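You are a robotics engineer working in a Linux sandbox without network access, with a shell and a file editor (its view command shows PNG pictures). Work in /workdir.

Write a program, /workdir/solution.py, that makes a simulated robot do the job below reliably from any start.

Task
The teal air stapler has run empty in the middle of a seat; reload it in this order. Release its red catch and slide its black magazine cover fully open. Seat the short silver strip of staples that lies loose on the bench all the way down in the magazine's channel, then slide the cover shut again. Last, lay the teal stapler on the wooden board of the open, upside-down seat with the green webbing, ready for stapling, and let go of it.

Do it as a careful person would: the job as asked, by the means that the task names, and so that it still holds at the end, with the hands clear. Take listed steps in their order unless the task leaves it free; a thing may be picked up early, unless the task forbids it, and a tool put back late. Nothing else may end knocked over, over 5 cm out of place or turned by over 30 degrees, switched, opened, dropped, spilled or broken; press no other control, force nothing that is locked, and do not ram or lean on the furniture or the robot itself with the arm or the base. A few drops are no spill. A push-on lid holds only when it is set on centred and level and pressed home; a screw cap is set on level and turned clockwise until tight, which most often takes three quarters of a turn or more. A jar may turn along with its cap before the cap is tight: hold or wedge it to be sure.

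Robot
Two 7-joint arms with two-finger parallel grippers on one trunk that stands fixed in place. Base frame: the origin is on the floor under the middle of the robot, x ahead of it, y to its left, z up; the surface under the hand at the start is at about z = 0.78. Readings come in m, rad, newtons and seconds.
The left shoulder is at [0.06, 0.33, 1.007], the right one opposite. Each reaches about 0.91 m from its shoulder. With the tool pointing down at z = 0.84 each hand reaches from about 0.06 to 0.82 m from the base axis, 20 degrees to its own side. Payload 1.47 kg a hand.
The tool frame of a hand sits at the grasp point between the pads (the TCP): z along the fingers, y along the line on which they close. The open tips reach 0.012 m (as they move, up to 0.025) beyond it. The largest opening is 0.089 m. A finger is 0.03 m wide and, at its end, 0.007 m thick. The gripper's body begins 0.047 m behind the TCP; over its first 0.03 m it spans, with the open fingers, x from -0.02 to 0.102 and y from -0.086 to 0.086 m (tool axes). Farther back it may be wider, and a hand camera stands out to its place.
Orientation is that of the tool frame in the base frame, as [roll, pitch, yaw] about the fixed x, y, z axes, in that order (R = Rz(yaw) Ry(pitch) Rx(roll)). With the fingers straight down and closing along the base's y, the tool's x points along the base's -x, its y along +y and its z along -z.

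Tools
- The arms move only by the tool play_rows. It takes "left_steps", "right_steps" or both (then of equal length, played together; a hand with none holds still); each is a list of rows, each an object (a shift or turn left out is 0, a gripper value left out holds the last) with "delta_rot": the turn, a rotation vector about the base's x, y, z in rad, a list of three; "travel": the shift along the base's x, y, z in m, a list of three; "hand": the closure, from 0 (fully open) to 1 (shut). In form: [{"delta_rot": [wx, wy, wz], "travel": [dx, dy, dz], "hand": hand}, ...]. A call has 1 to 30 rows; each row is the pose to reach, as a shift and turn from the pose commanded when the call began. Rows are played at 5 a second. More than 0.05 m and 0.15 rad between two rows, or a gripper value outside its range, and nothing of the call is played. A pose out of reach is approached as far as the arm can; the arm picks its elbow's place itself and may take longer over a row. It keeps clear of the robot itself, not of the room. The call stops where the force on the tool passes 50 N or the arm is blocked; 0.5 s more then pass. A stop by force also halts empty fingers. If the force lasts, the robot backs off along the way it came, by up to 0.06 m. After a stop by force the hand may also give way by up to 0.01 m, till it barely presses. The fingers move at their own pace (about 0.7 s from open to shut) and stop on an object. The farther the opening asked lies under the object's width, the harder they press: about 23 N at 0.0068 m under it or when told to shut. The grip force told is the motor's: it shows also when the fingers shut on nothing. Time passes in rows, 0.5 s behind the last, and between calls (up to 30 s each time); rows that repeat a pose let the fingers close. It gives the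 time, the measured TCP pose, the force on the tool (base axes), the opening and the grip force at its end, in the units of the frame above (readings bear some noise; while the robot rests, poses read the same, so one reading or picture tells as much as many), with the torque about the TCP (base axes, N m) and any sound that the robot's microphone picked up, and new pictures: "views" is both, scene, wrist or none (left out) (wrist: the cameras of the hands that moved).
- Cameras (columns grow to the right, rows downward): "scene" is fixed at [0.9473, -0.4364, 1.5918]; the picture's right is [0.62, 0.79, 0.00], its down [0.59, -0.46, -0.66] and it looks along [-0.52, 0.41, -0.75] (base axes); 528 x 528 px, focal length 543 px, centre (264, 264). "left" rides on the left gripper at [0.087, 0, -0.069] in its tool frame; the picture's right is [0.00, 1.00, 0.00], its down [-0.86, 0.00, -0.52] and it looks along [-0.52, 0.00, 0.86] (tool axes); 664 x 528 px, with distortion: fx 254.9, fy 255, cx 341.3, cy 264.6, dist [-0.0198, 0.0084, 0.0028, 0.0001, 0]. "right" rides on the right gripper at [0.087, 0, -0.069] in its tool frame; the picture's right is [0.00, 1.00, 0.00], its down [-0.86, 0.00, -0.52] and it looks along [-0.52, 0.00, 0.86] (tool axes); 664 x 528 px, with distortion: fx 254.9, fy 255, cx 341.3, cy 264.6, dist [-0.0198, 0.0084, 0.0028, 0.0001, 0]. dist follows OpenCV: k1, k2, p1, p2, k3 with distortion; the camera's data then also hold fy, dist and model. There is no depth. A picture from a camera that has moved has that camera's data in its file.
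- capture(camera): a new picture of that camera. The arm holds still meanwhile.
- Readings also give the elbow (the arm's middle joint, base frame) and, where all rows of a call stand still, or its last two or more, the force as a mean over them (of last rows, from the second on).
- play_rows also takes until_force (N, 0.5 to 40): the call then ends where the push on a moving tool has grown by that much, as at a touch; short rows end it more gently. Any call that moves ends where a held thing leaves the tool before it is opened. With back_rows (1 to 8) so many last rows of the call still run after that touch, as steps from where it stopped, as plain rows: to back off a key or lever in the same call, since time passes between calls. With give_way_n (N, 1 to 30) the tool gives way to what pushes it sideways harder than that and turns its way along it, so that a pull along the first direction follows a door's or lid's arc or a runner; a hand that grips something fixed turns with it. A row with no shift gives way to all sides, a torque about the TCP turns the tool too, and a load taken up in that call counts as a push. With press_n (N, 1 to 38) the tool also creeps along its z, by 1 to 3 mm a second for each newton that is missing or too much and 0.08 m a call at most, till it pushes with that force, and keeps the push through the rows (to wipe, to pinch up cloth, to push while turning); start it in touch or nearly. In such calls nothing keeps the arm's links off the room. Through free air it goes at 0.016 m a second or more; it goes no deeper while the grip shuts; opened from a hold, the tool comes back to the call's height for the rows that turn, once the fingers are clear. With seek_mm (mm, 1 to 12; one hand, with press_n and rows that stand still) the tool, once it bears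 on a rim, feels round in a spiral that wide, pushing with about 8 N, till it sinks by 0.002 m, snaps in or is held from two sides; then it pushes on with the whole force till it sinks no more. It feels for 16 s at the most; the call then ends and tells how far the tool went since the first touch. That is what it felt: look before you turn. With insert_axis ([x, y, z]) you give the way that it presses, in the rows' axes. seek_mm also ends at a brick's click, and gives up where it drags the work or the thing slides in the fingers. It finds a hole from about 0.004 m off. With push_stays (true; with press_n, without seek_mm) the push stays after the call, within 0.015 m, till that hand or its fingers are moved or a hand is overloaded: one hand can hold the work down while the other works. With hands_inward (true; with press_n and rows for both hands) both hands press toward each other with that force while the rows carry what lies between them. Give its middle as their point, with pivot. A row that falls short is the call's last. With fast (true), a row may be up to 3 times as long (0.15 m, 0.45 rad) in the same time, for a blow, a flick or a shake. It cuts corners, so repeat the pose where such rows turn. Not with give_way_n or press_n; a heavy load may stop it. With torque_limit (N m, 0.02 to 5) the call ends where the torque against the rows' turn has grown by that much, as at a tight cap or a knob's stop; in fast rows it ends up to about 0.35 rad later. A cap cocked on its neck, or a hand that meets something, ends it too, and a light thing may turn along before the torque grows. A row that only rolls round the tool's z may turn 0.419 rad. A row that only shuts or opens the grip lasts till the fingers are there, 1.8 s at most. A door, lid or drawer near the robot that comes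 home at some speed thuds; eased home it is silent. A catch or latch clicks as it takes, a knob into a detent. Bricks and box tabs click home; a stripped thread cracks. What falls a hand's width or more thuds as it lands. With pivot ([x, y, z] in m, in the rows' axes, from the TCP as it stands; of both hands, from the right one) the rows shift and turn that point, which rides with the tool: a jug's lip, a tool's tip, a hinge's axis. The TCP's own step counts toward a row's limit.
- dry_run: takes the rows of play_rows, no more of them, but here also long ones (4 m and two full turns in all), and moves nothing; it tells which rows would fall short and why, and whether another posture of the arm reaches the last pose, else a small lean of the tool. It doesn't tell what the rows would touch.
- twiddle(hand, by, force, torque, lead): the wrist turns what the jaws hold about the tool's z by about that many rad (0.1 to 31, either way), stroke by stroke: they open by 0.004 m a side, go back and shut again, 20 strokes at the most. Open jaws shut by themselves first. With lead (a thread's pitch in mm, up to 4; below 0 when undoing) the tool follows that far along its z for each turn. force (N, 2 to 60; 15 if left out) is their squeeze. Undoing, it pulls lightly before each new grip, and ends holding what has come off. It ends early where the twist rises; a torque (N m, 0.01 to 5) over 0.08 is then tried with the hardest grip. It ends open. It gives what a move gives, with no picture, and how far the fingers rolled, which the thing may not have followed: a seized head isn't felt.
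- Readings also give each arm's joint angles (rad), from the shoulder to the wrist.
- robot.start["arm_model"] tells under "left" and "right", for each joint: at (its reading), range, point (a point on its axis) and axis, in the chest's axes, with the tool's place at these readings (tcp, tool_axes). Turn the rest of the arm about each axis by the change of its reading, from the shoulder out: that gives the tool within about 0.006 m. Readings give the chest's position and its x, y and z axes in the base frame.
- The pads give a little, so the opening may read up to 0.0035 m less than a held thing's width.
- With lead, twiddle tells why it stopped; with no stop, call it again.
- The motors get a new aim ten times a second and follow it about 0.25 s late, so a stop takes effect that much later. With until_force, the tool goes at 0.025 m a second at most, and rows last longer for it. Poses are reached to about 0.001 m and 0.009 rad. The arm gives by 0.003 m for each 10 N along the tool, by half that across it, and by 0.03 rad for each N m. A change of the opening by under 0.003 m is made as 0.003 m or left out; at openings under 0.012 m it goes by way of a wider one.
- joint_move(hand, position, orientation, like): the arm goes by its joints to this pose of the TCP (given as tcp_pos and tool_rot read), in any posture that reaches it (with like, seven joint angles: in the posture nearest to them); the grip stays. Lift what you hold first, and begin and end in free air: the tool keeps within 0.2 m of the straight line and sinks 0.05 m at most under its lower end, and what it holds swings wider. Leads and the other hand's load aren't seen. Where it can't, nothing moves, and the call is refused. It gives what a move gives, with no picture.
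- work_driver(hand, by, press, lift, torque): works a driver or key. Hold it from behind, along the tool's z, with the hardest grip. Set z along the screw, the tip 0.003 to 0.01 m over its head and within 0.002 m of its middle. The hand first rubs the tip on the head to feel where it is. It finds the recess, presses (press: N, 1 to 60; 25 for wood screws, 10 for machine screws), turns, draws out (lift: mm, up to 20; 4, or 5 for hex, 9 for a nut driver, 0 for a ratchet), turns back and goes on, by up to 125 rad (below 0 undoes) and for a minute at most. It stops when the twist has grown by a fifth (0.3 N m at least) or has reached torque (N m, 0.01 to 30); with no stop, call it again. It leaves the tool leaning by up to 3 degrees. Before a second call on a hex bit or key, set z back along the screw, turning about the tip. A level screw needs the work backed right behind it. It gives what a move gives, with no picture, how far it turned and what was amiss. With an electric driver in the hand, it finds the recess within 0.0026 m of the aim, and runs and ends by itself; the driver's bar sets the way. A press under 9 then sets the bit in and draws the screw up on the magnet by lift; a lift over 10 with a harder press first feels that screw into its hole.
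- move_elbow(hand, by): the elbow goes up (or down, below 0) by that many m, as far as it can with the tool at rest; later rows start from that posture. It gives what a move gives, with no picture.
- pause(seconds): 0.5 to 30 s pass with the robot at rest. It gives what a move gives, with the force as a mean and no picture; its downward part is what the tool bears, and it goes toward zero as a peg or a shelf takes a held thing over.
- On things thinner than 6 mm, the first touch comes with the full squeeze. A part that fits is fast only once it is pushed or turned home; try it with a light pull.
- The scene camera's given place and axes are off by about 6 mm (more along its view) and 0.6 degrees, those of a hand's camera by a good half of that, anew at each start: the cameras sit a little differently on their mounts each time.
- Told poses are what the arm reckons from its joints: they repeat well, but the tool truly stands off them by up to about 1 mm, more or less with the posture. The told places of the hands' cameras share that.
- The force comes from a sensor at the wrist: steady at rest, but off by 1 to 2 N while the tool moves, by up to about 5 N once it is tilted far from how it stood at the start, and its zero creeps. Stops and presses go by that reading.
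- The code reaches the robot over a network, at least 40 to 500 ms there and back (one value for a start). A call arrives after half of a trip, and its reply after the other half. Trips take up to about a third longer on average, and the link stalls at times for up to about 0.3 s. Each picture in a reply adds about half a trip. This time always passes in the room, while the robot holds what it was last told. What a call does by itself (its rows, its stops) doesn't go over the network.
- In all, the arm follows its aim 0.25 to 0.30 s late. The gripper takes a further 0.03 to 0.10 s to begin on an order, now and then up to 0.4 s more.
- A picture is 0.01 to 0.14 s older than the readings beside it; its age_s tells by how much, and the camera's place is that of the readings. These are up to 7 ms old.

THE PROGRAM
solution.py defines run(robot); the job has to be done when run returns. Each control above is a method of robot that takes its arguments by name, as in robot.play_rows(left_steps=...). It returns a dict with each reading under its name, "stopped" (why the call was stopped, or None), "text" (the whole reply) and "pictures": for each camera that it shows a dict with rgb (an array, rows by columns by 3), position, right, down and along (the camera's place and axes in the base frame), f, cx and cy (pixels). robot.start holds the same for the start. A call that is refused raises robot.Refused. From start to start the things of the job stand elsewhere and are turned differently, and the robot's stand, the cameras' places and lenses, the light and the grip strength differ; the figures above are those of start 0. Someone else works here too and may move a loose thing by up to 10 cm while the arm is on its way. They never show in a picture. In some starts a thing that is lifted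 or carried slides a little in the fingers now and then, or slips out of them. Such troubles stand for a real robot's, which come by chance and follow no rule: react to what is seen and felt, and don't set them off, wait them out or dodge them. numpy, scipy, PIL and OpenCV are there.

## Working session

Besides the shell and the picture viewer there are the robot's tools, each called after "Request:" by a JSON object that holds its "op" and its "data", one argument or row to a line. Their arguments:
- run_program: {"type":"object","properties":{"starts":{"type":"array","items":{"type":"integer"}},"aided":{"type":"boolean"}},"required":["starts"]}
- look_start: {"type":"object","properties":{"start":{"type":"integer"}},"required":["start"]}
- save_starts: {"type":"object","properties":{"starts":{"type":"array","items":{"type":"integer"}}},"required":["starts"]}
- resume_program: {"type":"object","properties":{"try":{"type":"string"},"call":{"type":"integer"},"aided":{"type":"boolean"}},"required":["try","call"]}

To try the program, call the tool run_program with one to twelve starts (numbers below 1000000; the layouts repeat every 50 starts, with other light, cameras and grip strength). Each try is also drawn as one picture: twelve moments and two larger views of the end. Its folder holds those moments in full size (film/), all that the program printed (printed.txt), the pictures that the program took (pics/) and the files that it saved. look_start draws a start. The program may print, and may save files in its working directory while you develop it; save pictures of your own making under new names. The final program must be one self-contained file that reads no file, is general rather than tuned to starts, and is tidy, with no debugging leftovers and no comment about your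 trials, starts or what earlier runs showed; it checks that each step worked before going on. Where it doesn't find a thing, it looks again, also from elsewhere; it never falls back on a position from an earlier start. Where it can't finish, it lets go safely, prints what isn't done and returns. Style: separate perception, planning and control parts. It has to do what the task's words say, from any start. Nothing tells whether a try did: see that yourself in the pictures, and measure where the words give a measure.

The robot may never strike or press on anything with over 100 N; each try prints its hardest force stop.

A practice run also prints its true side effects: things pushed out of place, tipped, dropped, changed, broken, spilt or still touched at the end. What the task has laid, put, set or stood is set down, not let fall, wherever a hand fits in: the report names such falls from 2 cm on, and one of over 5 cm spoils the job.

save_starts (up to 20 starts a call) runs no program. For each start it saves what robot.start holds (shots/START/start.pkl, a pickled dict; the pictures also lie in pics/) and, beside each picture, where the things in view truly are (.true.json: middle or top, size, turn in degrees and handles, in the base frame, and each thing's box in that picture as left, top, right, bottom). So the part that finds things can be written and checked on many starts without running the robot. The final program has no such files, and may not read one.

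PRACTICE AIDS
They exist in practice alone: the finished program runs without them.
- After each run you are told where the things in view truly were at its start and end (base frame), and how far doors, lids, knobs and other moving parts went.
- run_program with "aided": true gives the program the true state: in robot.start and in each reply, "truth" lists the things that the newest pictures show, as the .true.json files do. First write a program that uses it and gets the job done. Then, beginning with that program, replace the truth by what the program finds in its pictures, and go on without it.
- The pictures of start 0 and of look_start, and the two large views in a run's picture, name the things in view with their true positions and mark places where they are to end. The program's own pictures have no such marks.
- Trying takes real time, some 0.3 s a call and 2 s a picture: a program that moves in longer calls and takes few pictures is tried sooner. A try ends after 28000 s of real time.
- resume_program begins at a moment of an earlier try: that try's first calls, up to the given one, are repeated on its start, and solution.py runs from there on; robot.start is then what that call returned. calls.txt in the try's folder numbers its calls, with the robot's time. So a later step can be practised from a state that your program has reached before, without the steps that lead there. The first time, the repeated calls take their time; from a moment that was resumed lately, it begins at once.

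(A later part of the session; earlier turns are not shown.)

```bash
        arm.settle(strip_pose(self.strip, 0.012, 0.054))
        touched = arm.feel(strip_pose(self.strip, -0.006, 0.054), 3, speed=0.008)
        bench = arm.pose.position[2] - tip_reach(arm.opening)
        if touched and abs(bench - BENCH_Z) < 0.003:
            arm.move(arm.pose.shifted(UP * 0.0025))
            arm.set_opening(0)
            depth = arm.pose.position[2] - bench - STRIP_SIZE[2] / 2
            if arm.holds(STRIP_SIZE[0], 0.003):
                arm.move(arm.pose.shifted(UP * 0.04), speed=0.05)
                if arm.holds(STRIP_SIZE[0], 0.003):
                    return depth
        arm.set_opening(0.054)
        arm.rise()
        return None

    def hand_over(self, depth):
        """Passes the strip from the right hand to the left. True if the left then holds it by its wide faces."""
        giver, taker = hand_over_poses(plan_hand_over(self.stapler, self.seat, self.bench), depth)
        self.right.move(giver, speed=0.1)
        if self.right.holds(STRIP_SIZE[0], 0.003):
            self.right.settle(giver)
            self.left.travel(taker.backed(0.05), opening=0.024)
            self.left.settle(taker.backed(0.025))
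            self.left.feel(taker, 3, speed=0.02)
            if self.left.at(taker, 0.003) and self.right.holds(STRIP_SIZE[0], 0.003):
                self.left.set_opening(0)
            if self.left.holds(STRIP_SIZE[2], 0.0025) or self.left.holds(STRIP_SIZE[1], 0.0025):
                self.right.set_opening(0.054)
                self.right.move(giver.backed(0.06), speed=0.06)
                self.park(self.right)
                if self.left.holds(STRIP_SIZE[1], 0.0025):
                    self.put_strip_back(self.left)
                return self.left.holds(STRIP_SIZE[2], 0.0025)
            self.left.set_opening(0.024)
            self.left.move(taker.backed(0.06), speed=0.06)
            self.park(self.left)
        self.put_strip_back(self.right)
        return False

    def put_strip_back(self, arm):
        """Lays down what the hand may still hold of the strip, right below, and lifts the hand away."""
        if arm.opening > 0.003:
            upright = Pose(arm.pose.to_base([0, 0, 0.022]) + UP * 0.022, arm.pose.heading)
            arm.move(upright, speed=0.08)
            arm.feel(replace(upright, position=np.r_[upright.position[:2], BENCH_Z + 0.018]), 3)
        arm.set_opening(max(0.03, arm.opening + 0.014))
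        arm.rise()

    def lower_into_channel(self):
        """Lowers the strip into the channel till the finger tips are just above its rim, and lets go."""
        arm = self.left
        over = channel_pose(self.stapler, CHANNEL_RIM + 0.028)
        arm.move(replace(over, position=np.r_[arm.pose.position[:2], over.position[2]]), over, speed=0.1)
        for sideways in (0.0, 0.0, 0.0012, -0.0012, 0.0024, -0.0024):
            before = self.stapler
            if not arm.holds(STRIP_SIZE[2], 0.0025):
                return
            if not self.see_stapler(arm) or not self.stapler.near(before, 0.012, 0.12):
                self.inspect(arm, lambda frame: overlook(frame, frame.yaw))
                arm.move(channel_pose(self.stapler, CHANNEL_RIM + 0.028), speed=0.1)
                continue
            arm.settle(channel_pose(self.stapler, CHANNEL_RIM + 0.013, sideways))
            arm.feel(channel_pose(self.stapler, CHANNEL_RIM + 0.0005, sideways), 2.5, speed=0.006)
            if arm.at(channel_pose(self.stapler, CHANNEL_RIM + 0.0005, sideways), 0.0025):
                arm.set_opening(0.014)
                arm.move(arm.pose.shifted(UP * 0.02), speed=0.04)
                return
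            arm.move(channel_pose(self.stapler, CHANNEL_RIM + 0.028), speed=0.04)
        raise Trouble("the strip doesn't go into the channel")

    def strip_is_seated(self):
        """Looks for the strip in the channel, presses on it, and feels that it stands no higher than the rim."""
        arm = self.left
        arm.move(channel_pose(self.stapler, CHANNEL_RIM + 0.06, along=-0.075), opening=0.03)
        view = arm.look()
        self.stapler = fit_stapler(view, self.stapler) or self.stapler
        along = strip_in_channel(view, self.stapler)
        if along is None:
            return False
        along = np.clip(along, -0.065, -0.035)
        arm.move(channel_pose(self.stapler, CHANNEL_RIM + 0.015, along=along), opening=0, speed=0.06)
        arm.feel(channel_pose(self.stapler, CHANNEL_RIM - 0.005, along=along), 6, speed=0.008)
        height = self.stapler.to_local(arm.pose.position)[2] - tip_reach(0)
        arm.move(arm.pose.shifted(UP * 0.03), speed=0.06)
        return height < CHANNEL_RIM + 0.002

    def load_strip(self):
        self.right.mount = self.stapler.fit.mount
        for _ in range(6):
            depth = self.pick_strip()
            if depth is not None and self.hand_over(depth):
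                self.lower_into_channel()
                seated = self.strip_is_seated()
                self.park(self.left)
                if seated:
                    return
            print('The strip is not in the channel yet; looking for it again.')
            self.strip = None
        raise Trouble("the strip couldn't be brought into the channel")

    # Onto the seat ------------------------------------------------------------------------------------

    def carry_to_board(self, rest):
        arm, grip = self.left, HandleGrip(0.0)
        if not self.take_stapler(arm, grip):
            return
        start, unloaded = self.stapler, arm.lift
        arm.move(arm.pose.shifted(UP * 0.04), speed=0.04)
        clear = SEAT_RIM_Z + 0.04
        if arm.holds(HANDLE_WIDTH):
            arm.move(grip.pose(Frame(np.r_[start.origin[:2], clear], start.yaw)), speed=0.08)
        if not arm.holds(HANDLE_WIDTH) or abs(swing_in_hand(arm.look(), grip.frame(arm.pose))) > np.radians(22):
            self.set_stapler_down(arm, grip, start, unloaded)
        elif arm.move(grip.pose(Frame(np.r_[rest.origin[:2], clear], rest.yaw)), speed=0.12, spin=0.4):
            self.set_stapler_down(arm, grip, rest, unloaded)
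        elif arm.holds(HANDLE_WIDTH):
            arm.move(grip.pose(Frame(np.r_[start.origin[:2], clear], start.yaw)), speed=0.1, spin=0.4)
            self.set_stapler_down(arm, grip, start, unloaded)
        else:
            self.lost_stapler(arm)

    def lay_on_board(self):
        self.park(self.right)
        rest = plan_rest_on_board(self.seat)
        for _ in range(5):
            self.carry_to_board(rest)
            if self.stapler.origin[2] > BENCH_Z + 0.03:
                self.inspect(self.left, HandleGrip(0.0).overlook)
                if self.stapler.near(rest, 0.03, 0.25):
                    self.park(self.left)
                    return
        raise Trouble("the stapler couldn't be laid on the board")

    def give_up(self):
        """Sets down whatever is held, right where it is, and lifts both hands clear."""
        for arm in (self.left, self.right):
            try:
                if arm.opening > 0.003 and arm.holds(arm.opening):
                    arm.feel(arm.pose.shifted(UP * (BENCH_Z + 0.015 - arm.pose.position[2])), 12, speed=0.02)
                    arm.set_opening(arm.opening + 0.011)
                arm.move(arm.pose.backed(0.05), speed=0.06)
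                arm.rise()
            except Trouble as trouble:
                print(f'The {arm.side} hand could not be withdrawn: {trouble}.')


def run(robot):
    job = Job(robot)
    steps = [('find the things', job.survey),
             ('put the stapler where both hands reach it', job.bring_to_work_place),
             ('release the catch', job.release_catch),
             ('open the cover', job.open_cover),
             ('seat the strip', job.load_strip),
             ('shut the cover', job.shut_cover),
             ('lay the stapler on the board', job.lay_on_board)]
    for index, (name, step) in enumerate(steps):
        try:
            step()
        except Trouble as trouble:
            job.give_up()
            print(f'Stopped: {trouble}. Not done: {"; ".join(name for name, _ in steps[index:])}.')
            return
        print(f'Done: {name}.')
E
sed -i 's/^from dataclasses import dataclass, replace/from dataclasses import dataclass, replace\nfrom itertools import chain/' src/p0.py
cat > dev/dbg.py <<'E'


# ---- development trace
import sys as _sys, pickle as _pk
_T={}
_log=open('trace.txt','w')
def _w(*a): print(*a,file=_log,flush=True)
_call=Link.call
def _traced(self,name,**kw):
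    r=_call(self,name,**kw)
    for t in r.get('truth') or []: _T[t['name']]=t
    f=_sys._getframe(1); names=[]
    while f:
        if isinstance(f.f_locals.get('self'),Job): names.append(f.f_code.co_name)
        f=f.f_back
    R=self.readings; side='left' if ('left_steps' in kw or kw.get('camera')=='left' or kw.get('hand')=='left') else 'right'
    if name=='dry_run': _w('   dry',r['text'][:200]); return r
    rot=R[side+'_tool_rot']
    extra=[l[:130] for l in r['text'].split('\n') if not l.startswith(('left_','right_','chest','time','stopped','left joints','right joints','truth','pictures')) and name!='capture']
    _w('%6.1f'%R['time_s'],names[0] if names else '',name[:4],side[0],R[side+'_tcp_pos'],'h%.0f'%np.degrees(rot[2]),'w%.1f'%(R[side+'_width']*1000),'F',R[side+'_force'],'q',np.round(R[side+'_joint angles'],1).tolist(),(r['stopped'] or '')[:70],extra or '')
    return r
Link.call=_traced
_see=Job.see_stapler
def _see2(self,arm):
    ok=_see(self,arm); s=self.stapler; t=_T.get('air stapler')
    _w('      stapler',ok,s.origin.round(4),'%.1f'%np.degrees(s.yaw),'cover',s.cover and round(s.cover*1000,1),'catch',s.catch and round(s.catch*1000,1),s.fit and (s.fit.matched.tolist(),s.fit.in_sight.tolist()),
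       t and ('TRUE',t['centre'],t['yaw'],t['tilt'],_T['magazine cover']['now'],_T['teal stapler catch']['now']))
    return ok
Job.see_stapler=_see2
def _wrapf(name,fmt):
    f=globals()[name]
    def g(*a,**k):
        r=f(*a,**k); _w('      '+name,fmt(r)); return r
    globals()[name]=g
_fr=lambda r: r and (r.origin.round(4).tolist(),round(float(np.degrees(r.yaw)),1))
_wrapf('fit_strip',lambda r:(_fr(r),_T.get('staple strip')and(_T['staple strip']['centre'],_T['staple strip']['yaw'])))
_wrapf('plan_work_place',_fr); _wrapf('plan_rest_on_board',_fr); _wrapf('find_seat',lambda r: r and (_fr(r),r.hole.round(3),r.padded))
_wrapf('plan_hand_over',lambda r:r.round(3)); _wrapf('strip_in_channel',lambda r:(r,_T.get('staple strip'))); _wrapf('swing_in_hand',lambda r:(np.degrees(r),_T.get('air stapler',{}).get('tilt')))
_wrapf('turn_to_work',np.degrees); _wrapf('calibrate',lambda r:r and (r.offset*1000).round(1))
E
cat > build.sh <<'E'
#!/bin/bash
cd /workdir; cat src/p0.py src/p1.py src/p2.py src/p3.py > solution.py
[ "$1" = dbg ] && cat dev/dbg.py >> solution.py
python3 -m py_compile solution.py; rm -rf __pycache__; wc -l solution.py
E
chmod +x build.sh; ./build.sh dbg
cd dev; cat > t6.py <<'E'
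from ds import *; from mont import load,truth
import time
m=lib('p0','p1','p2'); np.set_printoptions(linewidth=200,suppress=True,precision=2); ims=[]
for s in range(30):
    st=load(s); T=truth(s); sh=np.array(T['board of the open seat']['top'])-[0.524,0.308,0.85]
    V=[mkview(m,st['pictures'][c],st,c,None if c=='scene' else m.calibrate(mkview(m,st['pictures'][c],st,c))) for c in ('right','left','scene')]
    a=next(filter(None,map(m.find_stapler,V))); S=[m.find_strips(v) for v in V]; strip=[x for l in S for x in l][0]
    seat=m.Seat(sh+[0.522,0.306,0.85],np.radians(59.7),np.array([0.121,0.1065]),(0,))
    t0=time.time(); b=m.BenchMap(V[:2],a); p=m.plan_work_place(b,seat,strip); H=m.plan_hand_over(p,seat,b); turn=m.turn_to_work(a,b.hose_side); W=m.plan_shifts(a,p,turn,seat)
    print(s,sh[:2],[len(l) for l in S],'%.0f'%(np.linalg.norm(strip.origin-sh-[0.61,-0.34,0.78])*1000),'place',p.origin[:2],'H',H[:2],'%.2f'%m.stretch('left',m.hand_over_poses(H,0.02)[1]),'yaw %.0f turn %.0f'%(np.degrees(a.yaw),np.degrees(turn)),b.hose_side,[(int(g.rolled),len(r)) for g,r in W[::2]],'%.1fs'%(time.time()-t0))
    im=b.grid.rgb[:,:,::-1].astype(np.uint8).copy(); im[~b.surface]//=3; im[b.clutter]=(0,0,255)
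    q=((p.to_base(m.box((-0.134,0.125),(-0.074,0.072),(0,)))-b.grid.corner)[:,:2]/0.004).astype(np.int32); cv2.polylines(im,[cv2.convexHull(q)],True,(0,255,255)); cv2.circle(im,tuple(((H-b.grid.corner)[:2]/0.004).astype(int)),3,(0,255,0))
    ims.append(im[::-1])
cv2.imwrite('m.png',np.vstack([np.hstack(ims[i:i+6]) for i in range(0,30,6)]))
E
python3 t6.py
```

```text
1356 solution.py
0 [0. 0.] [1, 1, 1] 2 place [ 0.45 -0.18] H [ 0.59 -0.17] 0.61 yaw 172 turn 98 0.0 [(1, 6), (1, 2), (0, 2)] 0.2s
1 [0.05 0.  ] [1, 1, 1] 5 place [ 0.45 -0.18] H [ 0.59 -0.17] 0.61 yaw -170 turn 80 0.0 [(1, 3), (1, 2), (0, 2)] 0.2s
2 [0.05 0.  ] [1, 1, 1] 3 place [ 0.45 -0.18] H [ 0.59 -0.17] 0.61 yaw -121 turn 31 -1.0 [(1, 2), (1, 2), (0, 2)] 0.2s
3 [0.1 0. ] [1, 1, 1] 1 place [ 0.48 -0.18] H [ 0.62 -0.16] 0.63 yaw 11 turn -101 -1.0 [(1, 4), (1, 3), (0, 3)] 0.2s
4 [0.1 0. ] [2, 1, 1] 1 place [ 0.48 -0.18] H [ 0.62 -0.16] 0.63 yaw -111 turn 21 1.0 [(1, 1), (1, 1), (0, 1)] 0.2s
5 [ 0.05 -0.05] [1, 1, 1] 2 place [ 0.45 -0.19] H [ 0.59 -0.22] 0.64 yaw -96 turn 6 -1.0 [(1, 3), (1, 3), (0, 2)] 0.2s
6 [0.05 0.  ] [1, 1, 1] 2 place [ 0.45 -0.18] H [ 0.59 -0.17] 0.61 yaw -1 turn -89 -1.0 [(1, 4), (1, 2), (0, 3)] 0.2s
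7 [ 0.1  -0.05] [1, 1, 1] 7 place [ 0.48 -0.18] H [ 0.62 -0.21] 0.66 yaw -97 turn 7 -1.0 [(1, 3), (1, 3), (0, 3)] 0.2s
8 [0. 0.] [1, 1, 1] 3 place [ 0.45 -0.18] H [ 0.59 -0.17] 0.61 yaw -95 turn 5 1.0 [(1, 1), (1, 1), (0, 1)] 0.2s
9 [0. 0.] [1, 1, 1] 1 place [ 0.45 -0.18] H [ 0.59 -0.17] 0.61 yaw -130 turn 40 1.0 [(1, 3), (1, 3), (0, 2)] 0.2s
10 [0.05 0.  ] [1, 1, 1] 2 place [ 0.45 -0.18] H [ 0.59 -0.17] 0.61 yaw -90 turn -0 -1.0 [(1, 1), (1, 1), (0, 1)] 0.2s
11 [0.05 0.05] [1, 1, 1] 3 place [ 0.45 -0.18] H [ 0.59 -0.13] 0.59 yaw -72 turn -18 -1.0 [(1, 2), (1, 2), (0, 2)] 0.2s
12 [0.05 0.  ] [1, 1, 1] 2 place [ 0.45 -0.18] H [ 0.59 -0.17] 0.61 yaw -106 turn 16 1.0 [(1, 2), (1, 2), (0, 2)] 0.2s
13 [0.05 0.  ] [1, 1, 1] 1 place [ 0.45 -0.18] H [ 0.59 -0.17] 0.61 yaw -179 turn 89 0.0 [(1, 8), (1, 6), (0, 3)] 0.2s
14 [0.1  0.05] [1, 1, 1] 3 place [ 0.48 -0.18] H [ 0.62 -0.12] 0.62 yaw -176 turn 86 0.0 [(0, 3)] 0.2s
15 [0.05 0.  ] [1, 1, 0] 4 place [ 0.45 -0.18] H [ 0.59 -0.17] 0.61 yaw -179 turn 89 0.0 [(1, 4), (1, 2), (0, 1)] 0.2s
16 [0. 0.] [1, 1, 1] 1 place [ 0.45 -0.18] H [ 0.59 -0.17] 0.61 yaw -136 turn 46 0.0 [(1, 3), (1, 3), (0, 2)] 0.2s
17 [0.05 0.  ] [2, 1, 1] 2 place [ 0.45 -0.18] H [ 0.59 -0.17] 0.61 yaw -85 turn -5 -1.0 [(1, 2), (1, 2), (0, 2)] 0.2s
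18 [0.1 0. ] [1, 1, 0] 2 place [ 0.48 -0.18] H [ 0.62 -0.16] 0.63 yaw -168 turn 78 0.0 [(1, 3), (1, 2), (0, 1)] 0.2s
19 [0.   0.05] [1, 1, 1] 2 place [ 0.45 -0.18] H [ 0.59 -0.12] 0.59 yaw 84 turn 186 1.0 [(1, 7), (1, 4), (0, 2)] 0.2s
20 [ 0.05 -0.05] [1, 1, 1] 1 place [ 0.45 -0.19] H [ 0.59 -0.22] 0.64 yaw -100 turn 10 -1.0 [(1, 3), (1, 3), (0, 2)] 0.2s
21 [0.05 0.05] [1, 1, 1] 1 place [ 0.45 -0.18] H [ 0.59 -0.13] 0.59 yaw -103 turn 13 -1.0 [(1, 2), (1, 2), (0, 2)] 0.2s
22 [ 0.1  -0.05] [1, 1, 0] 2 place [ 0.48 -0.18] H [ 0.62 -0.21] 0.66 yaw -88 turn -2 1.0 [(1, 3), (1, 3), (0, 2)] 0.2s
23 [0.05 0.  ] [2, 1, 1] 1 place [ 0.45 -0.18] H [ 0.59 -0.17] 0.61 yaw -117 turn 27 -1.0 [(1, 2), (1, 2), (0, 1)] 0.2s
24 [0.1 0. ] [1, 1, 1] 12 place [ 0.48 -0.18] H [ 0.62 -0.16] 0.63 yaw -88 turn -2 -1.0 [(1, 2), (1, 2), (0, 1)] 0.2s
25 [0. 0.] [1, 1, 1] 0 place [ 0.45 -0.18] H [ 0.59 -0.17] 0.61 yaw -124 turn 34 0.0 [(1, 2), (1, 2), (0, 1)] 0.2s
26 [0. 0.] [1, 1, 1] 1 place [ 0.45 -0.18] H [ 0.59 -0.17] 0.61 yaw -115 turn 25 -1.0 [(1, 2), (1, 2), (0, 1)] 0.2s
27 [ 0.05 -0.05] [1, 1, 1] 3 place [ 0.45 -0.19] H [ 0.59 -0.22] 0.64 yaw -170 turn 80 0.0 [(1, 3), (1, 2), (0, 1)] 0.2s
28 [0. 0.] [1, 1, 1] 1 place [ 0.45 -0.18] H [ 0.59 -0.17] 0.61 yaw -63 turn -27 -1.0 [(1, 2), (1, 2), (0, 1)] 0.2s
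29 [0.   0.05] [1, 1, 1] 3 place [ 0.45 -0.18] H [ 0.59 -0.12] 0.59 yaw -93 turn 3 -1.0 [(1, 2), (1, 2), (0, 1)] 0.2s
```

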